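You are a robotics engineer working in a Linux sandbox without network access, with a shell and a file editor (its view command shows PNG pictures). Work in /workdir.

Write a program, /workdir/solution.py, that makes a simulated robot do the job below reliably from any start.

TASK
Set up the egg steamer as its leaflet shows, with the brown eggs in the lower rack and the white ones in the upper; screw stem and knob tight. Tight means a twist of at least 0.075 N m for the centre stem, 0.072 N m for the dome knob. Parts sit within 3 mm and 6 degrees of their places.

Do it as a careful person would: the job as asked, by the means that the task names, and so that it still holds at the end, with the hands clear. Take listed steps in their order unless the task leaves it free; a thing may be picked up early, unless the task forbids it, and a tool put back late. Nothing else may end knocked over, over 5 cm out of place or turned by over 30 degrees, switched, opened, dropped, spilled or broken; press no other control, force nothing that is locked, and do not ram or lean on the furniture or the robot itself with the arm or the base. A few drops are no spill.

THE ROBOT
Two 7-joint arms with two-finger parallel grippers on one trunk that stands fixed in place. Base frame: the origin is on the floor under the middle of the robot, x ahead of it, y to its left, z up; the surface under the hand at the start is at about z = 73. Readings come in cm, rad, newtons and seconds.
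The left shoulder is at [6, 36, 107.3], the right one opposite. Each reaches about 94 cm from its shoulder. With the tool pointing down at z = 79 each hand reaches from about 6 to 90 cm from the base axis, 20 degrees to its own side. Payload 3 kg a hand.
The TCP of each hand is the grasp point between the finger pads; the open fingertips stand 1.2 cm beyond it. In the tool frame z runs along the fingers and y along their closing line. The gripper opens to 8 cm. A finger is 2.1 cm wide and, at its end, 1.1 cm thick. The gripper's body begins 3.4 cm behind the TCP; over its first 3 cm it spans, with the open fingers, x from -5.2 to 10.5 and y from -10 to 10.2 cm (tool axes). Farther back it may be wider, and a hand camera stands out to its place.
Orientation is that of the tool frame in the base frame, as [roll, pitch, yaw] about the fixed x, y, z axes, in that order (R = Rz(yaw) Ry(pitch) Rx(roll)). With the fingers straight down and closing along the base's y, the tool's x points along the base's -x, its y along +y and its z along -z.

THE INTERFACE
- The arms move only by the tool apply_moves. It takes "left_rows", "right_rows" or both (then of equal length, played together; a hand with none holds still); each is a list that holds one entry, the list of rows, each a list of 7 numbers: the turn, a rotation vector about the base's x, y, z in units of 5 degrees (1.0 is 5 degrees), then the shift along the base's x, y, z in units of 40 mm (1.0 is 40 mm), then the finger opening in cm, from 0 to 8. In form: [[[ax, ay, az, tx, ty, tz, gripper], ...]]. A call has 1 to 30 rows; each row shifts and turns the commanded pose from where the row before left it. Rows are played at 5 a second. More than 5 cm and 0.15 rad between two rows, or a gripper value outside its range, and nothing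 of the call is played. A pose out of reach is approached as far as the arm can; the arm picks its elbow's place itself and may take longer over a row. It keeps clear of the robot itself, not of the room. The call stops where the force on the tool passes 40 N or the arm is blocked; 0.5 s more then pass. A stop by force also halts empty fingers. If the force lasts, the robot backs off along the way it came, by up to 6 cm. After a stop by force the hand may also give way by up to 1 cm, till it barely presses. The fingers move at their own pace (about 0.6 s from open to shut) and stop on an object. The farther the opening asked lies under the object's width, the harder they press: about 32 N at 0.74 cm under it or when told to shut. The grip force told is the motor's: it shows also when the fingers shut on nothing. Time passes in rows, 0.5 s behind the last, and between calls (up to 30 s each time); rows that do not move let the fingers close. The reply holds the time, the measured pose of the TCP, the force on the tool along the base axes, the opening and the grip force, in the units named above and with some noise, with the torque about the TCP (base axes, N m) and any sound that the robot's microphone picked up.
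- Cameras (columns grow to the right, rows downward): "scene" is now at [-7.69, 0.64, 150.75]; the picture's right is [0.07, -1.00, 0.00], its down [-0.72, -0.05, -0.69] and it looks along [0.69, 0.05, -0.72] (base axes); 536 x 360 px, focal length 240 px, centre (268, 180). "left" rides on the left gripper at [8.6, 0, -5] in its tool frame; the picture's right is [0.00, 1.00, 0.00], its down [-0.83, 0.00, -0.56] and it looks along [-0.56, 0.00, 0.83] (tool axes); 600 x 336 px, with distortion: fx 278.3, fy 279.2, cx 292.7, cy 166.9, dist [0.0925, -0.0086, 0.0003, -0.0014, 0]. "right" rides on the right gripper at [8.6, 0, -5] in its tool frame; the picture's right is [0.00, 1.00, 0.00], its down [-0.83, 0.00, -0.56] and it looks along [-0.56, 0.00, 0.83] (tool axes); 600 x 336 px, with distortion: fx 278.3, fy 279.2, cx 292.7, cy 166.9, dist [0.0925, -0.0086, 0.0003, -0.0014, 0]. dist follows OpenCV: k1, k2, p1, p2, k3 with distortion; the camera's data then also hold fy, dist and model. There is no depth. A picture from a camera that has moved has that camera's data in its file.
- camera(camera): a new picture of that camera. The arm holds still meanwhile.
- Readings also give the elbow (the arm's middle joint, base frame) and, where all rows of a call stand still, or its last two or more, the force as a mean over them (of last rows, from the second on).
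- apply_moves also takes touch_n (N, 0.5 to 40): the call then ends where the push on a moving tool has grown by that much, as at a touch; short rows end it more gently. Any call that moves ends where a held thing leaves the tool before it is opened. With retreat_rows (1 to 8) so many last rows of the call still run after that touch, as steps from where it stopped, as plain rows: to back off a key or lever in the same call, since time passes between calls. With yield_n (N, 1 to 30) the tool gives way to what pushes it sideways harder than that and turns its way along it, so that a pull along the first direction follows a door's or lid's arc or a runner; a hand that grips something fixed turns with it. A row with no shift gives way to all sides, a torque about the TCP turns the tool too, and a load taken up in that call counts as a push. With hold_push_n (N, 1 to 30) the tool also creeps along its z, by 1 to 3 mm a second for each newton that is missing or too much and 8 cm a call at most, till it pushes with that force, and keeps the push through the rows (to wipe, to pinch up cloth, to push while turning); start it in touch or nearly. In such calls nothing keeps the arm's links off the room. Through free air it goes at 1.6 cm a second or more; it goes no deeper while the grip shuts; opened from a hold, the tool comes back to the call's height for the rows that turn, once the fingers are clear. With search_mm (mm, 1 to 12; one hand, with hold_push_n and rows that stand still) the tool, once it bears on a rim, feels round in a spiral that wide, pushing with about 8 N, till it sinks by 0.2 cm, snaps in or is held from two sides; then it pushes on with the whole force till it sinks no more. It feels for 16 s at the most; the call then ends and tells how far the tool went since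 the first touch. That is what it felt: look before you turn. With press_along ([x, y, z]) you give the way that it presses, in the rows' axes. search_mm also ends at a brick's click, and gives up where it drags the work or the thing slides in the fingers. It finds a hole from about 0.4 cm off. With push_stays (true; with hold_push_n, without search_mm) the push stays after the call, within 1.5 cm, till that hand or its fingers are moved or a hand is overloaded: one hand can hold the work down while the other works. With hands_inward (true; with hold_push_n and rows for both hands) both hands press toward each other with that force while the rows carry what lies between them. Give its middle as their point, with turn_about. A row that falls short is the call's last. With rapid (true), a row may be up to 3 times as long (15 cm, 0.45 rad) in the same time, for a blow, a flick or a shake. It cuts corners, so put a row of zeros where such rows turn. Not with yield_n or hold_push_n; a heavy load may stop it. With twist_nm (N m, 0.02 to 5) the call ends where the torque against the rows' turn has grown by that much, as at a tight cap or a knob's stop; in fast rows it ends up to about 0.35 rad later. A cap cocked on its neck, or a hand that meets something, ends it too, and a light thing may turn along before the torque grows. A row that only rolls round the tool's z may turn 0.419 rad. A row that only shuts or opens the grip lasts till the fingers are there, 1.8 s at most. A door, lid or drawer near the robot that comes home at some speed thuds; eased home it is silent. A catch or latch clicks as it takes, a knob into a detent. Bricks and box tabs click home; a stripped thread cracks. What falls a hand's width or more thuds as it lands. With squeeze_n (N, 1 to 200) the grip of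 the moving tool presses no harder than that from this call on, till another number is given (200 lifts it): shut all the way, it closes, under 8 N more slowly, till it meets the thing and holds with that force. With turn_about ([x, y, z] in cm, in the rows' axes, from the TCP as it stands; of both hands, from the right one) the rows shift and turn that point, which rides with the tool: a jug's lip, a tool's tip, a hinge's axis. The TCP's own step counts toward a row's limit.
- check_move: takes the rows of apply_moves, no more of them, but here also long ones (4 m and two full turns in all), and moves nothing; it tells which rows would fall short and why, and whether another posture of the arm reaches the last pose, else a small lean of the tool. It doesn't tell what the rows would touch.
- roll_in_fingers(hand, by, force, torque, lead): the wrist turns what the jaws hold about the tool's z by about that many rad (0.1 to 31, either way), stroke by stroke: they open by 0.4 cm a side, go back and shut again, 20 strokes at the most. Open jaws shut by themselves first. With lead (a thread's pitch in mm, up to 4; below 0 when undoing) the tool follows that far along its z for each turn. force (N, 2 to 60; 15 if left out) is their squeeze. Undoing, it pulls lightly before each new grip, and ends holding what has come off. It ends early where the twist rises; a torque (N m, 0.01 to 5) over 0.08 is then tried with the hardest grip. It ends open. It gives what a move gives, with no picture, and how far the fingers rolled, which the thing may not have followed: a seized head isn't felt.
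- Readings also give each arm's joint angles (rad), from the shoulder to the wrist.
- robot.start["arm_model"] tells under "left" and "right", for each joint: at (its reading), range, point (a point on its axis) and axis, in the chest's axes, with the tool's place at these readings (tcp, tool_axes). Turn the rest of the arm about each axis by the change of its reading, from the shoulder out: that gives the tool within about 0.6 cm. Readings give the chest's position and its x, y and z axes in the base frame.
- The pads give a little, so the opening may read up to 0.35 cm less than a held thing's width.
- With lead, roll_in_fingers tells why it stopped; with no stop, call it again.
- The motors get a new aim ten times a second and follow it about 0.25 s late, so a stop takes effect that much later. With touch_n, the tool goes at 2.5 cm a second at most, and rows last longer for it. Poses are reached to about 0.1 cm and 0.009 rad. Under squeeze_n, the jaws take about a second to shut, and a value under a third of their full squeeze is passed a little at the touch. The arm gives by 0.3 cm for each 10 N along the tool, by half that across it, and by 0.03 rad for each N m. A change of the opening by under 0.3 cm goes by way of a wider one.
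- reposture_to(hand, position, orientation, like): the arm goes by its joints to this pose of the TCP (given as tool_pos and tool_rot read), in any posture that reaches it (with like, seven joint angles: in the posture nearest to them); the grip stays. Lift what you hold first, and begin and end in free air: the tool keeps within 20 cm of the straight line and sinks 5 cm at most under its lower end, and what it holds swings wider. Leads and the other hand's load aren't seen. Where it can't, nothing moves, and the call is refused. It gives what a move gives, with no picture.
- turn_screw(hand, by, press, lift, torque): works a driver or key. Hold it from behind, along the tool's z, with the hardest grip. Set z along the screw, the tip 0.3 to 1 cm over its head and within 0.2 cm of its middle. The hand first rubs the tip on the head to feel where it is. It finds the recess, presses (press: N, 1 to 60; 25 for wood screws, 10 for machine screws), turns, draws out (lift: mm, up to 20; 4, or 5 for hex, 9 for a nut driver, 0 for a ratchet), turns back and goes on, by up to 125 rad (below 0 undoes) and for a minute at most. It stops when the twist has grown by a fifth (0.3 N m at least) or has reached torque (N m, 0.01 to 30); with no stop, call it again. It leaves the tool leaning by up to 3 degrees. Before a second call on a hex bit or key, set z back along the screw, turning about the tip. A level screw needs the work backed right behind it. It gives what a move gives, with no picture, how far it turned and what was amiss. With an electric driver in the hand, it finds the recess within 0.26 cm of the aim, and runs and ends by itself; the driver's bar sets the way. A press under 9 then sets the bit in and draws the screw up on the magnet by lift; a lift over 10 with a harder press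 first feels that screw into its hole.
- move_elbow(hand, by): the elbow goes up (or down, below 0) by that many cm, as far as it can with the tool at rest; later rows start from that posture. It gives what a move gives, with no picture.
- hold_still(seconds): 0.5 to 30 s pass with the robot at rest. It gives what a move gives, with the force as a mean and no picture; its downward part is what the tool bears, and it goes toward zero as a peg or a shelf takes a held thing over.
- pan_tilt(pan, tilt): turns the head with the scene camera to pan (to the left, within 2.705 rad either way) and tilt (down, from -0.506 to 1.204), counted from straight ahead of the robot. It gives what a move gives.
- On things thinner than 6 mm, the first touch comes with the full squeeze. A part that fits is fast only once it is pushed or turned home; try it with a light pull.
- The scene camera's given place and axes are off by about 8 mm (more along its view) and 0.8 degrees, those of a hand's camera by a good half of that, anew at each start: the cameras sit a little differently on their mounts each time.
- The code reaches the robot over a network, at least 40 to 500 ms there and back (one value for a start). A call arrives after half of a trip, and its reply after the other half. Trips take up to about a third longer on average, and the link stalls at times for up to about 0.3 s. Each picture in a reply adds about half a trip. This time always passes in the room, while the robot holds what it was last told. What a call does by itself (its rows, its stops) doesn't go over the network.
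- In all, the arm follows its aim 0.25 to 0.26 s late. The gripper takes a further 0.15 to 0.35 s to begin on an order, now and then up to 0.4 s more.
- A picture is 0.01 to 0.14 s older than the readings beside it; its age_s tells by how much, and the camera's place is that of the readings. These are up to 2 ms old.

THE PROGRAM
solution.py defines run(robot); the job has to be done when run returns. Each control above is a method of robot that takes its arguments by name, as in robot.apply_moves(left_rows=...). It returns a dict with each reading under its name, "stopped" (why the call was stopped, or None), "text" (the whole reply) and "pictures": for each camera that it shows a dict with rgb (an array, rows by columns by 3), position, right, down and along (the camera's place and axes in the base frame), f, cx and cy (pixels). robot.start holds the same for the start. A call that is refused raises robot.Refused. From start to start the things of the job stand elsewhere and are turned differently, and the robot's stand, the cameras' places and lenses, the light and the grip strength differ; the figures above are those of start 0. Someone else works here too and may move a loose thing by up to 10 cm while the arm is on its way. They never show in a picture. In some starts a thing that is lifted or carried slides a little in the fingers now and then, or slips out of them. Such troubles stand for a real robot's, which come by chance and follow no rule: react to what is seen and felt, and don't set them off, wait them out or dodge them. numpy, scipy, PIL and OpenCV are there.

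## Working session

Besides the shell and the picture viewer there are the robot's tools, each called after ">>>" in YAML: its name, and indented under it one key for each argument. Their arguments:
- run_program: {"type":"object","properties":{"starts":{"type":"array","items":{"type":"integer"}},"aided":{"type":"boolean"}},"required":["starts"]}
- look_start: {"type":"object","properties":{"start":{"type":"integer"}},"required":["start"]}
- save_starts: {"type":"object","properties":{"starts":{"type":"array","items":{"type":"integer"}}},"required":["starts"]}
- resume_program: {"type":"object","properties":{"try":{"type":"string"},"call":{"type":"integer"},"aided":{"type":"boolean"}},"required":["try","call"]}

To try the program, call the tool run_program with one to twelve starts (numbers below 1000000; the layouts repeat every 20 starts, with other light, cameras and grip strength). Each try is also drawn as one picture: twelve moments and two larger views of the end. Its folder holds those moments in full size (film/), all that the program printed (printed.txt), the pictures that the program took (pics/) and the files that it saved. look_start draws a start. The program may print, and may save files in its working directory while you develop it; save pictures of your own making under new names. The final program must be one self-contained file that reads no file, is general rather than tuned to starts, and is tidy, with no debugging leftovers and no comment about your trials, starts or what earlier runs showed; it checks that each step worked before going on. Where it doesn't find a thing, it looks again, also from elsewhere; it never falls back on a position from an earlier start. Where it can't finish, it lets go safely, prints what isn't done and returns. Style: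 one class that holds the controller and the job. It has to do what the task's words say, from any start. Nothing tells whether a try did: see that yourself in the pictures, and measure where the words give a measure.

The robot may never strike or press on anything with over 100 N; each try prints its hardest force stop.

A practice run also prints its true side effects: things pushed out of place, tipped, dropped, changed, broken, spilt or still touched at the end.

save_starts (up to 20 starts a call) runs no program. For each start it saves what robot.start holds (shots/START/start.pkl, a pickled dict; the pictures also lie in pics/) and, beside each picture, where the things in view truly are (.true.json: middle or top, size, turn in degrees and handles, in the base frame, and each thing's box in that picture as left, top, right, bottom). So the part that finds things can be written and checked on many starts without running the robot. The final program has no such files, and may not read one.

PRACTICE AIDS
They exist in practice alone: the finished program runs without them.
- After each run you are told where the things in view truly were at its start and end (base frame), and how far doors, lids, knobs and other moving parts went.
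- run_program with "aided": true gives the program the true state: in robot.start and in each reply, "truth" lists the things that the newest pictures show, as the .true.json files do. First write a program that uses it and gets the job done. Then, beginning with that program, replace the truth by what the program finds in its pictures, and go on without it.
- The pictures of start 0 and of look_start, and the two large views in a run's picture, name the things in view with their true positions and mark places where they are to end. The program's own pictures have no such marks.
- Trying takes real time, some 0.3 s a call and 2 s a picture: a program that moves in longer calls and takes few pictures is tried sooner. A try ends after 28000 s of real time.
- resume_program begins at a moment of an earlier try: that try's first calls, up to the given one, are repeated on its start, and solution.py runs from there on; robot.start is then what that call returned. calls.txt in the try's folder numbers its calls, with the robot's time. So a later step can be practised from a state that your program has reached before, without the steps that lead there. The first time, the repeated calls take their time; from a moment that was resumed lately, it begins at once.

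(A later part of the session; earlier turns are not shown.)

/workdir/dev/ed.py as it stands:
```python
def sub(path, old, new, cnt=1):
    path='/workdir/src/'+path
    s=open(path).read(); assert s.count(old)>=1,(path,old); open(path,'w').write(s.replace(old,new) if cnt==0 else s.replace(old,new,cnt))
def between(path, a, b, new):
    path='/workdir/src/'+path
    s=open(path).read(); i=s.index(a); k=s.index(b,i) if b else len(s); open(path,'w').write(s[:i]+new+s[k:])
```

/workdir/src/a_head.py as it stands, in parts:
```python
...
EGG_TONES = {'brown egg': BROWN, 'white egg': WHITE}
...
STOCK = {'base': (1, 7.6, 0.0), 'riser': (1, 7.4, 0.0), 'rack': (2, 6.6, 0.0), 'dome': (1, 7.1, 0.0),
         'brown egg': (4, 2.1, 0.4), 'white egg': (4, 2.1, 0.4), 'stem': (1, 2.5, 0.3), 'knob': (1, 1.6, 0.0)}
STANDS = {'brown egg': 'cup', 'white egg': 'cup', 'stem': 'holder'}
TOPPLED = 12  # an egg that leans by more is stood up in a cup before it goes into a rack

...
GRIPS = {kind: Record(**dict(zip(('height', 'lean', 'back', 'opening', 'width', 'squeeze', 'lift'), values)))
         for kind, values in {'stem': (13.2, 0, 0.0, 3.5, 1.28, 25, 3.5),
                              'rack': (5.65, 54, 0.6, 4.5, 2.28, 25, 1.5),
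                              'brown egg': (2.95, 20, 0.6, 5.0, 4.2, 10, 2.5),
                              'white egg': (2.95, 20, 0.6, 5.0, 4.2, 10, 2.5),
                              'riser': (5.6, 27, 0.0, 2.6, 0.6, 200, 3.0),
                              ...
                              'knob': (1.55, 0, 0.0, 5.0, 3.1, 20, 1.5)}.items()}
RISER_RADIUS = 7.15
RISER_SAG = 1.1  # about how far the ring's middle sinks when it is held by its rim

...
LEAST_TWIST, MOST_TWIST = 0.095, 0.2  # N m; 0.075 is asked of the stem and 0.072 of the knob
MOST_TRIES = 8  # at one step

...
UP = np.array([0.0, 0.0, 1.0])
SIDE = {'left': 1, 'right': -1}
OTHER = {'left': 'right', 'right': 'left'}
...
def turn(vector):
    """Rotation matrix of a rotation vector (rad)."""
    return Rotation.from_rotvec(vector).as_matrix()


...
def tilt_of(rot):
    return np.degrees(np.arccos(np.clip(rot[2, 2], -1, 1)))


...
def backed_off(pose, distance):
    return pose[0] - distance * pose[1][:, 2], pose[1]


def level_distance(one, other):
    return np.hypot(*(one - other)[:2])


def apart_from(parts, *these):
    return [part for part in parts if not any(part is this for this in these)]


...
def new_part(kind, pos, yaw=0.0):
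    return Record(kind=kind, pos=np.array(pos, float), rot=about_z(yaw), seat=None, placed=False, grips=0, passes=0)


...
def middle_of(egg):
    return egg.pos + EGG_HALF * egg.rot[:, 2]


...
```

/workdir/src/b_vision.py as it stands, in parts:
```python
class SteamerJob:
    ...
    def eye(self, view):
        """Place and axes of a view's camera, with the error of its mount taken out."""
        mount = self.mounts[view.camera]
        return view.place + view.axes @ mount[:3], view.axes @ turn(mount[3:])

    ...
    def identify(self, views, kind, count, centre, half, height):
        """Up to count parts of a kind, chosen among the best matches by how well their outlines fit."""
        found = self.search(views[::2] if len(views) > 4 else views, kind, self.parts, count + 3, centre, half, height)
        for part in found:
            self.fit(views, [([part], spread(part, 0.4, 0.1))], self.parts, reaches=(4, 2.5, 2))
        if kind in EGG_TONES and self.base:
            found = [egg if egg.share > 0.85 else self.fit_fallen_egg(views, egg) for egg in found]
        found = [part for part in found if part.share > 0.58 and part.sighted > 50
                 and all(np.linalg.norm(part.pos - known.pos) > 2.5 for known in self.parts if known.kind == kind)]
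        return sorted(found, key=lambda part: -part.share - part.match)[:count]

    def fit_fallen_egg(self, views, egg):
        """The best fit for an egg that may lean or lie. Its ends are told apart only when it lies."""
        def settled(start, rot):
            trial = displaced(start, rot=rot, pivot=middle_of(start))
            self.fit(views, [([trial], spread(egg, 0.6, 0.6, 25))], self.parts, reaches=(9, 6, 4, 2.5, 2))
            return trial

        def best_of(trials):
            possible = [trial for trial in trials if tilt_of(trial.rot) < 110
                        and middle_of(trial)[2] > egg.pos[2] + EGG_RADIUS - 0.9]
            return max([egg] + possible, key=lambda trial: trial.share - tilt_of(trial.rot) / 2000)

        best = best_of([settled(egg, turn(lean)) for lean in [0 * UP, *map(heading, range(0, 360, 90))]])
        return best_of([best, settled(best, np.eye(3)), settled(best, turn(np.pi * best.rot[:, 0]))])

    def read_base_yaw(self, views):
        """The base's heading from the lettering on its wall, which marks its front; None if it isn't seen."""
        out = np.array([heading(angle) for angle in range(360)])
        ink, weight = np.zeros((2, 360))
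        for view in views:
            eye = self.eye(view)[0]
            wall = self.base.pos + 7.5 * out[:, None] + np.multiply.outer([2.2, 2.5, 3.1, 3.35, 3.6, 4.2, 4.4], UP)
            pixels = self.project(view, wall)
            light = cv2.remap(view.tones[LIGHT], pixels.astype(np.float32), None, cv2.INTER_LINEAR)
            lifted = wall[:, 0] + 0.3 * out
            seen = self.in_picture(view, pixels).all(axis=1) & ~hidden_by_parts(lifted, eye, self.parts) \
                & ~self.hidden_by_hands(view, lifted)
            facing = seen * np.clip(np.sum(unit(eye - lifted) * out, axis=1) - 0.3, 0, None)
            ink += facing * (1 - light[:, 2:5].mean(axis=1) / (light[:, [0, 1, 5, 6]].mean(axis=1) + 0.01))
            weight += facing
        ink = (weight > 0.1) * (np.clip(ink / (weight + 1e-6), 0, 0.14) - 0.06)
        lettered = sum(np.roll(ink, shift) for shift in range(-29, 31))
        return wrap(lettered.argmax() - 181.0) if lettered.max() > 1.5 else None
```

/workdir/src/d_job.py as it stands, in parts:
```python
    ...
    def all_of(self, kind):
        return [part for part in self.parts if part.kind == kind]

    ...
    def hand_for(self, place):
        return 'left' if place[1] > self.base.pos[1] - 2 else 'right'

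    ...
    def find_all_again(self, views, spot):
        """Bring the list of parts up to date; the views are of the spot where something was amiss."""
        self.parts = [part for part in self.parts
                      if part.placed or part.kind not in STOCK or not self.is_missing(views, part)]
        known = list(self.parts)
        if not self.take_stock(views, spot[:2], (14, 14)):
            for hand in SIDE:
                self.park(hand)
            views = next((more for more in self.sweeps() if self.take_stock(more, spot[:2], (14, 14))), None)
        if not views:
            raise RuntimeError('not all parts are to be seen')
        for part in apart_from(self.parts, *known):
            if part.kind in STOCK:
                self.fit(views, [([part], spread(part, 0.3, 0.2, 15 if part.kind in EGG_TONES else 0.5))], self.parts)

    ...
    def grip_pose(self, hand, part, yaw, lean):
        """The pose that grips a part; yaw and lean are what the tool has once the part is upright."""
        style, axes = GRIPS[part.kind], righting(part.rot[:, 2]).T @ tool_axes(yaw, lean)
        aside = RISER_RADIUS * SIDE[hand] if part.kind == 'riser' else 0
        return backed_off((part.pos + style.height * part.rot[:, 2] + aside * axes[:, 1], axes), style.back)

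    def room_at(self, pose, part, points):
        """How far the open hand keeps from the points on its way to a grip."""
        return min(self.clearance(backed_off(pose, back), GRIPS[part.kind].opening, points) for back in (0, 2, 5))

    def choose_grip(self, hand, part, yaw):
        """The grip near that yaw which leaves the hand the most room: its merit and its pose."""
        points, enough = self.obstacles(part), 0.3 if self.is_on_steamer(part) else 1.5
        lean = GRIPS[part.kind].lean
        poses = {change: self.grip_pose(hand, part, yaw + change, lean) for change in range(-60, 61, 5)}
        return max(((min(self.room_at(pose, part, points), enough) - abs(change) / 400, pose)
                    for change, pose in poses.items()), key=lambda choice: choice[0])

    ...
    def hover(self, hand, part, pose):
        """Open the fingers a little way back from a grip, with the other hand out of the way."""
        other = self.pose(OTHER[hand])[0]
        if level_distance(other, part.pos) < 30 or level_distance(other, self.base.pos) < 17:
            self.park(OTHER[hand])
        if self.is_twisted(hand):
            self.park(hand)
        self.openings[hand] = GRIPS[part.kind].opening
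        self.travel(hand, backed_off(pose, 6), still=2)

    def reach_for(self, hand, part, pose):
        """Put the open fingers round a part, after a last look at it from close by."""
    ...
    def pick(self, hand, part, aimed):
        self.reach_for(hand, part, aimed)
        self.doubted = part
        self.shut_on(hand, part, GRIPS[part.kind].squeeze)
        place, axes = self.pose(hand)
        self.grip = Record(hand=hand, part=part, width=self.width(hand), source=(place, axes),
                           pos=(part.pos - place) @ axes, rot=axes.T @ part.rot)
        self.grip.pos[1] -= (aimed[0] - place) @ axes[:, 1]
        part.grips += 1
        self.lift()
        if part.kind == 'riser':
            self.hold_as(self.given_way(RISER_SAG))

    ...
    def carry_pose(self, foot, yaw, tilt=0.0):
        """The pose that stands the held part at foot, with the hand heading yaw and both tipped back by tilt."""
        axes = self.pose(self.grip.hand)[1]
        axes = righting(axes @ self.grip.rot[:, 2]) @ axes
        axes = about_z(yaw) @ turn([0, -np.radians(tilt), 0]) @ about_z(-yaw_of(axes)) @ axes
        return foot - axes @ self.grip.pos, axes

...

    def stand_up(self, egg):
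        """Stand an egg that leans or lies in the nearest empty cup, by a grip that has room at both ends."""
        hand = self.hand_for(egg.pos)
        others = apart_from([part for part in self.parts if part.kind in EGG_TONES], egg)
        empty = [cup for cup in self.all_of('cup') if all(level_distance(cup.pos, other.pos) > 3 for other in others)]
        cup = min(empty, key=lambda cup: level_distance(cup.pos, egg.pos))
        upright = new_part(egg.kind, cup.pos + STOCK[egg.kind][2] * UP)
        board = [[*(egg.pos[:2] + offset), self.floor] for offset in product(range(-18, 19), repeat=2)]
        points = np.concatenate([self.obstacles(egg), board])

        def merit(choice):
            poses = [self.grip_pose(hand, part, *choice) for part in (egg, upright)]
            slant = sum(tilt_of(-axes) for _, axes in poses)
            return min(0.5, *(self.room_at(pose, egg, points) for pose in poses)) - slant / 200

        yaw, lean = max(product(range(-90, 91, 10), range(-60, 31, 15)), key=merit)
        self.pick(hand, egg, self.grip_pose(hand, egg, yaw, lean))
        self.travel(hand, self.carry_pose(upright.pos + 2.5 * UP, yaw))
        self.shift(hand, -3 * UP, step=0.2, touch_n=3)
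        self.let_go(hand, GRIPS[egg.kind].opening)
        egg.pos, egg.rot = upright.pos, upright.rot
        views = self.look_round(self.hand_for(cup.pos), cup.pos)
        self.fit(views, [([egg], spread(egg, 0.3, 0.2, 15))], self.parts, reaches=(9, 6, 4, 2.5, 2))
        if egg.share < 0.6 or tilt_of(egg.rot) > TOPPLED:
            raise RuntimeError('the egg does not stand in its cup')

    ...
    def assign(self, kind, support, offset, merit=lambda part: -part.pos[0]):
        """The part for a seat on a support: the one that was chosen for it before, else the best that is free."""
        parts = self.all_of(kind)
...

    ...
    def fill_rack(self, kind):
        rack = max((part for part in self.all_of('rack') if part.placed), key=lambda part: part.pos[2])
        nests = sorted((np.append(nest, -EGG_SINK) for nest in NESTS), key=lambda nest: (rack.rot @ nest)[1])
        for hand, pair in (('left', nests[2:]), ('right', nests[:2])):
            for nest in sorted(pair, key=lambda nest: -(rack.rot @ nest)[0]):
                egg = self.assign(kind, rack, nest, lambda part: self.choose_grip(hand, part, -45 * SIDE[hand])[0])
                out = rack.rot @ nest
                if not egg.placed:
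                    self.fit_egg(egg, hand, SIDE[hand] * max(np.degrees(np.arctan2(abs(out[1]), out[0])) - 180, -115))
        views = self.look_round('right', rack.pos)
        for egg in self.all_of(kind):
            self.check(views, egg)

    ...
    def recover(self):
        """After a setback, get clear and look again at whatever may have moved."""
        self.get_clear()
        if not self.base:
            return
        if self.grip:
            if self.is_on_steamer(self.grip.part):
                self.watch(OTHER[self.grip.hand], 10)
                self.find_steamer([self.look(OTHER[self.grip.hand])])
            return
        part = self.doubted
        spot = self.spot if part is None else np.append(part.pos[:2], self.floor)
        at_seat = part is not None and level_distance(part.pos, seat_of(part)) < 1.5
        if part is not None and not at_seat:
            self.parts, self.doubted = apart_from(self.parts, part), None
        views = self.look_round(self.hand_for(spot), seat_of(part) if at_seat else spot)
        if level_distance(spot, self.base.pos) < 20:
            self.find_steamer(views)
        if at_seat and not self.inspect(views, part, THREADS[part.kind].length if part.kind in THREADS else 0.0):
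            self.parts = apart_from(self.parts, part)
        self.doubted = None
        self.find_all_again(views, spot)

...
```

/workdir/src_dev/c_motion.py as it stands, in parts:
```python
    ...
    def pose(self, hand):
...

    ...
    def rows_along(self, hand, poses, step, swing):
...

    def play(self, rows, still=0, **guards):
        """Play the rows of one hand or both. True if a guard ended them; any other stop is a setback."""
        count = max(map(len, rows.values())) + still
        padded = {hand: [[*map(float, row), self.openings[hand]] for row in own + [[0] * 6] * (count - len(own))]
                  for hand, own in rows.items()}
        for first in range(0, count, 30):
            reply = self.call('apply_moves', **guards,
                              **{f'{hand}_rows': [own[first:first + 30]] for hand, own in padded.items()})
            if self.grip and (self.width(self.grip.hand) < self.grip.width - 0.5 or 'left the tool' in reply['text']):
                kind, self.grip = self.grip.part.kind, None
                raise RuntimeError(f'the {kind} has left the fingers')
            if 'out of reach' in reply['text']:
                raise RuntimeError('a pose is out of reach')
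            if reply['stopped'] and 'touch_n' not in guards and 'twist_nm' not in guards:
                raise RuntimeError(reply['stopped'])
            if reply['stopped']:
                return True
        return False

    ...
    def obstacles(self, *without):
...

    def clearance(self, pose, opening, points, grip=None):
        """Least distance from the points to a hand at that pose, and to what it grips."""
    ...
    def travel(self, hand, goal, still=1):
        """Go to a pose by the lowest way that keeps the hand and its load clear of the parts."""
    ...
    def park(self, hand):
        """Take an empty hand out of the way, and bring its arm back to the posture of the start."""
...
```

```bash
cd /workdir && python - <<'E'
exec(open('dev/ed.py').read())
between('b_vision.py', "        def best_of(trials):", "    def read_base_yaw", '''        def best_of(trials):
            return max([egg] + [trial for trial in trials if tilt_of(trial.rot) < 110],
                       key=lambda trial: trial.share - tilt_of(trial.rot) / 2000)

        best = best_of([settled(egg, turn(lean)) for lean in [0 * UP, *map(heading, range(0, 360, 90))]])
        return best_of([best, settled(best, np.eye(3)), settled(best, turn(np.pi * best.rot[:, 0]))])

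    def is_credible(self, egg):
        """Whether a fitted egg is well seen and sunk neither into a cup nor into another egg."""
        gaps = [np.linalg.norm(middle_of(egg) - cup.pos) - 2.65 for cup in self.all_of('cup')]
        gaps += [np.linalg.norm(middle_of(egg) - middle_of(other)) - 3.5 for other in self.parts
                 if other.kind in EGG_TONES]
        return egg.share > 0.75 and egg.sighted > 100 and min(gaps, default=1) > 0

''')
sub('b_vision.py', """            found = [egg if egg.share > 0.85 else self.fit_fallen_egg(views, egg) for egg in found]
""", """            found = [egg if egg.share > 0.85 else self.fit_fallen_egg(views, egg) for egg in found]
            found = filter(self.is_credible, found)
""")
sub('a_head.py', "TOPPLED = 12  #", "TOPPLED = 10  #")
sub('a_head.py', "MOST_TRIES = 8  #", "MOST_TRIES = 12  #")
sub('a_head.py', """RISER_RADIUS = 7.15
""", """MOST_SLANT = 62  # of the tool at a grip; beyond that the wrist comes down among the parts
RISER_RADIUS = 7.15
""")
sub('c_motion.py', """    def play(self, rows""", """    def in_reach(self, hand, poses):
        rows = [[*map(float, row), self.openings[hand]] for row in self.rows_along(hand, poses, 50, 1.0)]
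        return 'fall short' not in self.robot.check_move(**{f'{hand}_rows': [rows]})['text']

    def play(self, rows""")
sub('d_job.py', """        other = self.pose(OTHER[hand])[0]
        if level_distance(other, part.pos) < 30""", """        back, opening, other = backed_off(pose, 6), GRIPS[part.kind].opening, self.pose(OTHER[hand])[0]
        if tilt_of(-pose[1]) > MOST_SLANT or self.clearance(back, opening, self.obstacles()) < 0:
            raise RuntimeError(f'there is no room to grip the {part.kind}')
        if level_distance(other, part.pos) < 30""")
sub('d_job.py', """        self.openings[hand] = GRIPS[part.kind].opening
        self.travel(hand, backed_off(pose, 6), still=2)
""", """        self.openings[hand] = opening
        self.travel(hand, back, still=2)
""")
sub('d_job.py', """        self.reach_for(hand, part, aimed)
        self.doubted = part
""", """        self.doubted = part
        self.reach_for(hand, part, aimed)
""")
between('d_job.py', "    def stand_up(self, egg):", "        self.travel(hand, self.carry_pose(upright.pos", '''    def righting_grip(self, hand, egg, upright):
        """Yaw and lean of the least slanted grip that has room and is in reach both at an egg and once it stands."""
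        board = [[*(egg.pos[:2] + offset), self.floor] for offset in product(range(-18, 19), repeat=2)]
        points, ranked = np.concatenate([self.obstacles(egg), board]), []
        for choice in product(range(-90, 91, 15), range(-60, 31, 10)):
            poses = [self.grip_pose(hand, part, *choice) for part in (egg, upright)]
            slants = np.array([tilt_of(-axes) for _, axes in poses])
            room = min(self.room_at(pose, egg, points) for pose in poses) if slants.max() < MOST_SLANT else 0
            if room > 0:
                ranked.append((slants @ slants / 8000 - min(room, 0.5), choice, poses))
        for _, choice, poses in sorted(ranked, key=lambda entry: entry[0]):
            if self.in_reach(hand, [backed_off(poses[0], 6), *poses]):
                return choice
        raise RuntimeError(f'there is no way to stand the {egg.kind} up')

    def stand_up(self, egg):
        """Stand an egg that leans or lies in the nearest empty cup."""
        hand, self.doubted = self.hand_for(egg.pos), egg
        others = apart_from([part for part in self.parts if part.kind in EGG_TONES], egg)
        empty = [cup for cup in self.all_of('cup') if all(level_distance(cup.pos, other.pos) > 3 for other in others)]
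        cup = min(empty, key=lambda cup: level_distance(cup.pos, egg.pos))
        upright = new_part(egg.kind, cup.pos + STOCK[egg.kind][2] * UP)
        yaw, lean = self.righting_grip(hand, egg, upright)
        self.pick(hand, egg, self.grip_pose(hand, egg, yaw, lean))
''')
sub('d_job.py', """                egg = self.assign(kind, rack, nest, lambda part: self.choose_grip(hand, part, -45 * SIDE[hand])[0])
""", """                egg = self.assign(kind, rack, nest, lambda part: (
                    tilt_of(part.rot) > TOPPLED / 2, self.choose_grip(hand, part, -45 * SIDE[hand])[0]))
""")
sub('d_job.py', """        part = self.doubted
        spot =""", """        for hand in SIDE:
            self.park(hand)
        part = self.doubted
        spot =""")
E
awk 'length>120{print FILENAME":"FNR": "$0}' src/*; export OMP_NUM_THREADS=1 OPENBLAS_NUM_THREADS=1; python dev/b2.py | cut -c1-200;  python dev/b1.py | awk '/<<<<|NOT/{print; next} {n++; d=$7-$5; s+=d*d} END{print n" ok, rms tilt err " sqrt(s/n)}'
```

```text
('26', ([55.5, 2.8, 76.3], 87), True, ['[55.5  2.8 76.3] tilt 86 sh 0.89/182 m 0.27'], 6)
('33', ([57.9, 2.5, 76.3], 83), True, ['[57.9  2.4 76.4] tilt 82 sh 0.98/178 m 0.27'], 2)
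('046_start48', (37, 38, 39), [])
('046_start48', (65, 66, 67), [])
('046_start49', (36, 37, 38), [])
('046_start49', (64, 65, 66), [])
('046_start50', (38, 39, 40), [])
('046_start50', (63, 64, 65), [])
('046_start51', (36, 37, 38), [])
('046_start51', (61, 62, 63), [])
('047_start52', (36, 37, 38), [])
('047_start52', (61, 62, 63), [])
('047_start53', (36, 37, 38), [])
('047_start53', (63, 64, 65), [])
('047_start54', (36, 37, 38), [])
('047_start54', (64, 65, 66), [])
('047_start55', (36, 37, 38), [])
('047_start55', (66, 67, 68), [])
('047_start56', (36, 37, 38), [])
('047_start56', (61, 62, 63), [])
('047_start57', (36, 37, 38), [])
('047_start57', (61, 62, 63), [])
26 v18 brown true  87 NOT FOUND
37 ok, rms tilt err 2.05334
```

```bash
cd /workdir && ls && ls src dev && wc -l src/* && cat dev/mk.sh && cat dev/tail_dev.py && cat dev/g1.py && cat dev/f3.py && cat dev/f1.py
```

```text
dev
final_048.py
pics
runs
shots
solution.py
src
src_027
src_031
src_035
src_046
src_dev
start0
dev:
b1.py
b2.py
c2.py
cal0.pkl
calib_sift.py
e1.py
e10.py
e11.py
e12.py
e13.py
e2.py
e3.py
e30.py
e4.py
e40.py
e41.py
e42.py
e5.py
e6.py
e7.py
e8.py
e9.py
ed.py
f1.py
f10.py
f2.py
f3.py
f4.py
f5.py
f6.py
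f7.py
f8.py
f9.py
g1.py
geo.py
j70.pkl
layouts.py
lib.py
m0.pkl
mk.sh
mo.py
mont.py
off.py
p1.py
p2.py
prof.py
r1.py
r2.py
r3.py
rec.py
s1.py
scenes0.png
scenes1.png
show.py
t1.py
t10.py
t11.py
t12.py
t13.py
t14.py
t15.py
t2.py
t3.py
t4.py
t5.py
t6.py
t7.py
t8.py
t9.py
tail_dev.py
v.png
v1.png
v2.png
v3.png

src:
a_head.py
b_vision.py
c_motion.py
d_job.py
z_run.py
  329 src/a_head.py
  330 src/b_vision.py
  144 src/c_motion.py
  658 src/d_job.py
    4 src/z_run.py
 1465 total
#!/bin/bash
# mk.sh EXP [STATE.pkl] : dev build ; mk.sh final : final build
cd /workdir
if [ "$1" = final ]; then cat src/[a-z]_*.py > solution.py; else cat src/[a-y]_*.py dev/tail_dev.py $1 > solution.py
if [ -n "$2" ]; then python -c "print('STATE=',repr(open('$2','rb').read()))" >> solution.py; else echo "STATE=None" >> solution.py; fi; fi
python -c "import ast;ast.parse(open('/workdir/solution.py').read())" && wc -l solution.py


import pickle, time, os
KIND={'steamer base':'base','egg rack':'rack','brown egg':'brown egg','white egg':'white egg','riser ring':'riser','steamer dome':'dome','centre stem':'stem','dome knob':'knob'}
def r2(x,n=2): return np.round(np.array(x,float),n).tolist()
_print=print
def print(*a):
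    t=' '.join(map(str,a))
    with open('log.txt','a') as f: f.write(t+'\n')
    if not t.startswith(('[','===')): _print(t[:150])
class Dev(SteamerJob):
    n=0; ncall=0; save=True; truth={}; hard=0
    def call(self, control, **a):
        r=super().call(control, **a); self.ncall+=1
        for h in SIDE:
            if h+'_rows' in a: self.lasthand=h
        if control=='camera':
            self.n+=1
            if r.get('truth'): self.truth=r['truth']
            keep={k:v for k,v in self.readings.items() if k not in('pictures','truth','arm_model')}
            if self.save: pickle.dump(dict(pic=r['pictures'][a['camera']],camera=a['camera'],truth=r.get('truth'),last=keep,mounts=self.mounts,parts=[dict(vars(p)) for p in self.parts],floor=self.floor),open(f'v{self.n:03d}.pkl','wb'))
        else:
            ex=[x for x in r['text'].split('\n') if not x.startswith(('left_','right_','chest','head','clock')) and 'joints allow' not in x and 'as much as was asked' not in x and 'amount asked' not in x and 'stops so far' not in x]
            if ex: print('   !',self.ncall,control,[x[:200] for x in ex])
        return r
    def true(self,p):
        T=[t for t in self.truth if KIND.get(t['name'])==p.kind]
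        if not T: return ''
        c=p.pos+p.rot[:,2]*{'base':2.85,'rack':3.2,'riser':3.55,'dome':4.15,'stem':8.05,'knob':1.0}.get(p.kind,2.8)
        t=min(T,key=lambda t:np.linalg.norm(t['centre']-c))
        return f"err{r2(c-t['centre'],1)} T(tilt {t['tilt']} yaw {t['yaw']+90:.0f} foot {t['foot_top_z'][0]})"
    def note(self,tag,a,b):
        h=self.grip.hand if self.grip else self.lasthand if hasattr(self,'lasthand') else 'left'; self.lasthand=h
        head=f"[{self.ncall} v{self.n} t{self.readings['clock']:.0f}] {tag}"
        def st(p): return 'tilt %.1f yaw %.0f sh %.2f/%d'%(tilt_of(p.rot),yaw_of(p.rot),p.share,p.sighted)
        if tag=='there': print(head,b.kind,'d',r2(b.pos-a.pos),st(b),self.true(a))
        elif tag=='load': print(head,b[0].kind,'d',r2(b[0].pos-a.pos),st(b[0]),self.true(b[0]),'| base',r2(self.base.pos),'%.2f'%b[1][1])
        elif tag in('inspect','found'): print(head,b.kind,b.placed,r2(a),st(b),self.true(b),'| base',r2(self.base.pos),self.true(self.base))
        elif tag=='setback': self.mark('setback%d'%self.ncall)
        else:
            R=self.readings
            print(head,None if a is None else r2(a,3),b,'h %.2f'%self.load_height() if self.grip else '','p',R[h+'_tool_pos'],'yaw %.0f'%yaw_of(self.pose(h)[1]),'F',R[h+'_force'],'Mz',R[h+'_moment'][2],'w',R[h+'_width'],R[h+'_finger_force'])
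    def mark(self,name):
        print(f'=== {name} done at call {self.ncall} t {self.readings["clock"]} cpu {time.process_time():.0f} q',r2(self.readings['left_joint angles'],1),r2(self.readings['right_joint angles'],1))
        d={k:v for k,v in vars(self).items() if k not in('robot','truth')}
        d['readings']={k:v for k,v in d['readings'].items() if k not in('pictures','truth')}
        pickle.dump(d,open(f'state_{name}.pkl','wb'))
    def is_missing(self,views,part):
        r=super().is_missing(views,part)
        if r: print(f'[{self.ncall} v{self.n}] missing',part.kind,r2(part.pos),self.true(part))
        return r
    def find_all_again(self,views,spot):
        known=list(self.parts); super().find_all_again(views,spot)
        for p in apart_from(self.parts,*known):
            if p.kind in STOCK: self.note('found',p.pos,p)
    def shut_on(self,hand,part,squeeze):
        super().shut_on(hand,part,squeeze)
        if not part.placed: self.note('took',0,part.kind)
    def measure_load(self,*a,**k):
        before=Record(**vars(self.grip.part)); super().measure_load(*a,**k); self.note('load',before,(self.grip.part,[0,self.base.share]))
    def inspect(self,views,part,play=0.0):
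        r=super().inspect(views,part,play); self.note('inspect',part.pos-seat_of(part),part); return r
    def stand_up(self,egg):
        print('STAND UP',egg.kind,r2(middle_of(egg),1),'tilt %.0f'%tilt_of(egg.rot),self.true(egg),'v',self.n)
        super().stand_up(egg); print('STOOD tilt %.0f'%tilt_of(egg.rot),self.true(egg),'v',self.n)
    def recover(self):
        self.mark('setback%d'%self.ncall); super().recover()
def begin(robot):
    if STATE is None: return Dev(robot)
    j=Dev.__new__(Dev); j.__dict__.update(pickle.loads(STATE)); j.robot=robot; j.readings.update(robot.start); return j
# collect views of fallen eggs with the truth
rng=np.random.default_rng()
def run(robot):
    j=begin(robot); j.survey()
    print('CM',robot.check_move(left_rows=[[[0,0,0,1,0,0,8]]])['text'][:300])
    print('CM',robot.check_move(left_rows=[[[0,0,0,1,0,0,8],[0,0,0,15,0,0,8]]])['text'][:300])
    print('CM',robot.check_move(left_rows=[[[0,0,35,0,0,0,8]]])['text'][:300])
    print('CM',{k:v for k,v in robot.check_move(left_rows=[[[0,0,0,15,0,0,8]]]).items() if k!='text'})
    for kind in EGG_TONES:
      for p in sorted(j.all_of(kind),key=lambda p:p.pos[0]):
        try:
            hand=rng.choice(['left','right']).item() if kind=='brown egg' else 'right'
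            j.park(OTHER[hand]); j.fetch(hand,p,-45*SIDE[hand]); src=np.append(p.pos[:2],j.floor)
            mode=rng.choice(['tilt','drop','drop']).item()
            mid=middle_of(p); place,axes=j.pose(hand)
            if mode=='tilt':
                ang=rng.uniform(10,35); R=turn(np.radians(ang)*heading(rng.uniform(0,360)))
                j.move(hand,(mid+R@(place-mid)+1.5*UP,R@axes)); j.shift(hand,-rng.uniform(1,3)*UP,step=0.3,touch_n=3); how='%.0f'%ang
            else:
                up=rng.uniform(2,10); off=rng.uniform(0.5,2.5)*heading(rng.uniform(0,360))
                j.shift(hand,up*UP,step=3); j.shift(hand,off); how='h%.0f off%s'%(up+2.5,r2(off[:2],1))
            j.grip=None
            j.set_fingers(hand,5.4); j.call('hold_still',seconds=2)
            j.parts=apart_from(j.parts,p); j.shift(hand,8*UP)
            n=j.n; j.look_round(j.hand_for(src),src)
            T=[t for t in j.truth if KIND.get(t['name'])==p.kind]
            T=[t for t in T if all(np.linalg.norm(np.array(t['centre'][:2])-q.pos[:2])>.8 for q in j.all_of(p.kind))]
            T=sorted(T,key=lambda t:level_distance(np.array(t['centre']),src))[:1]
            print('DROP',p.kind,mode,how,'v',n+1,r2(src[:2],0),[(t['centre'],t['tilt']) for t in T])
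            if T: j.parts.append(new_part(p.kind,np.array(T[0]['centre'])-2.8*UP))
        except RuntimeError as e:
            print('ERR',p.kind,e); j.grip=None; j.get_clear()
NAMES='survey stem orient rack1 brown riser rack2 white dome knob'.split()
def go(j,upto=99):
    for k,(name,step) in enumerate(j.steps()):
        if k<getattr(j,'next',0) or k>upto: continue
        if not j.attempt(name,step):
            print('GAVE UP',name); break
        j.next=k+1; j.mark(NAMES[k])
    j.wind_up(); print('END',getattr(j,'next',0))
_lift=Dev.lift; _inspect=Dev.inspect
rng=np.random.default_rng()
dropped={}; redo={}
def lift(self):
    k=self.grip.part.kind
    dropped[k]=dropped.get(k,0)+1
    if dropped[k]==1 and not self.is_on_steamer(self.grip.part):
        h=self.grip.hand; up=rng.uniform(1.8,2.5)
        self.shift(h,up*UP,step=0.5)
        self.grip=None
        self.set_fingers(h,GRIPS[k].width+0.9)
        print('INJECT drop',k,up)
        raise RuntimeError('injected drop')
    _lift(self)
def inspect(self,views,part,play=0.0):
    seen=_inspect(self,views,part,play)
    k=part.kind
    if k in('rack','brown','white','dome'):
        if k not in redo and (k not in EGG_TONES or rng.random()<0.4): redo[k]=(part,part.grips)
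        if k in redo and redo[k][0] is part and part.grips==redo[k][1]:
            part.placed=False; print('INJECT redo',k,r2(part.pos))
    return seen
Dev.lift=lift; Dev.inspect=inspect
def run(robot):
    go(begin(robot))
NAMES='survey stem orient rack1 brown riser rack2 white dome knob'.split()
def go(j,upto=99):
    for k,(name,step) in enumerate(j.steps()):
        if k<getattr(j,'next',0) or k>upto: continue
        if not j.attempt(name,step):
            print('GAVE UP',name); break
        j.next=k+1; j.mark(NAMES[k])
    j.wind_up(); print('END',getattr(j,'next',0))
def run(robot):
    go(begin(robot))
_wind_up=Dev.wind_up
def wind_up(self):
    if self.truth:
        print('FINAL',{t['name'][-4:]:t['yaw']+90 for t in self.truth if t['name'] in('dome knob','steamer base','centre stem')})
    _wind_up(self)
Dev.wind_up=wind_up
```

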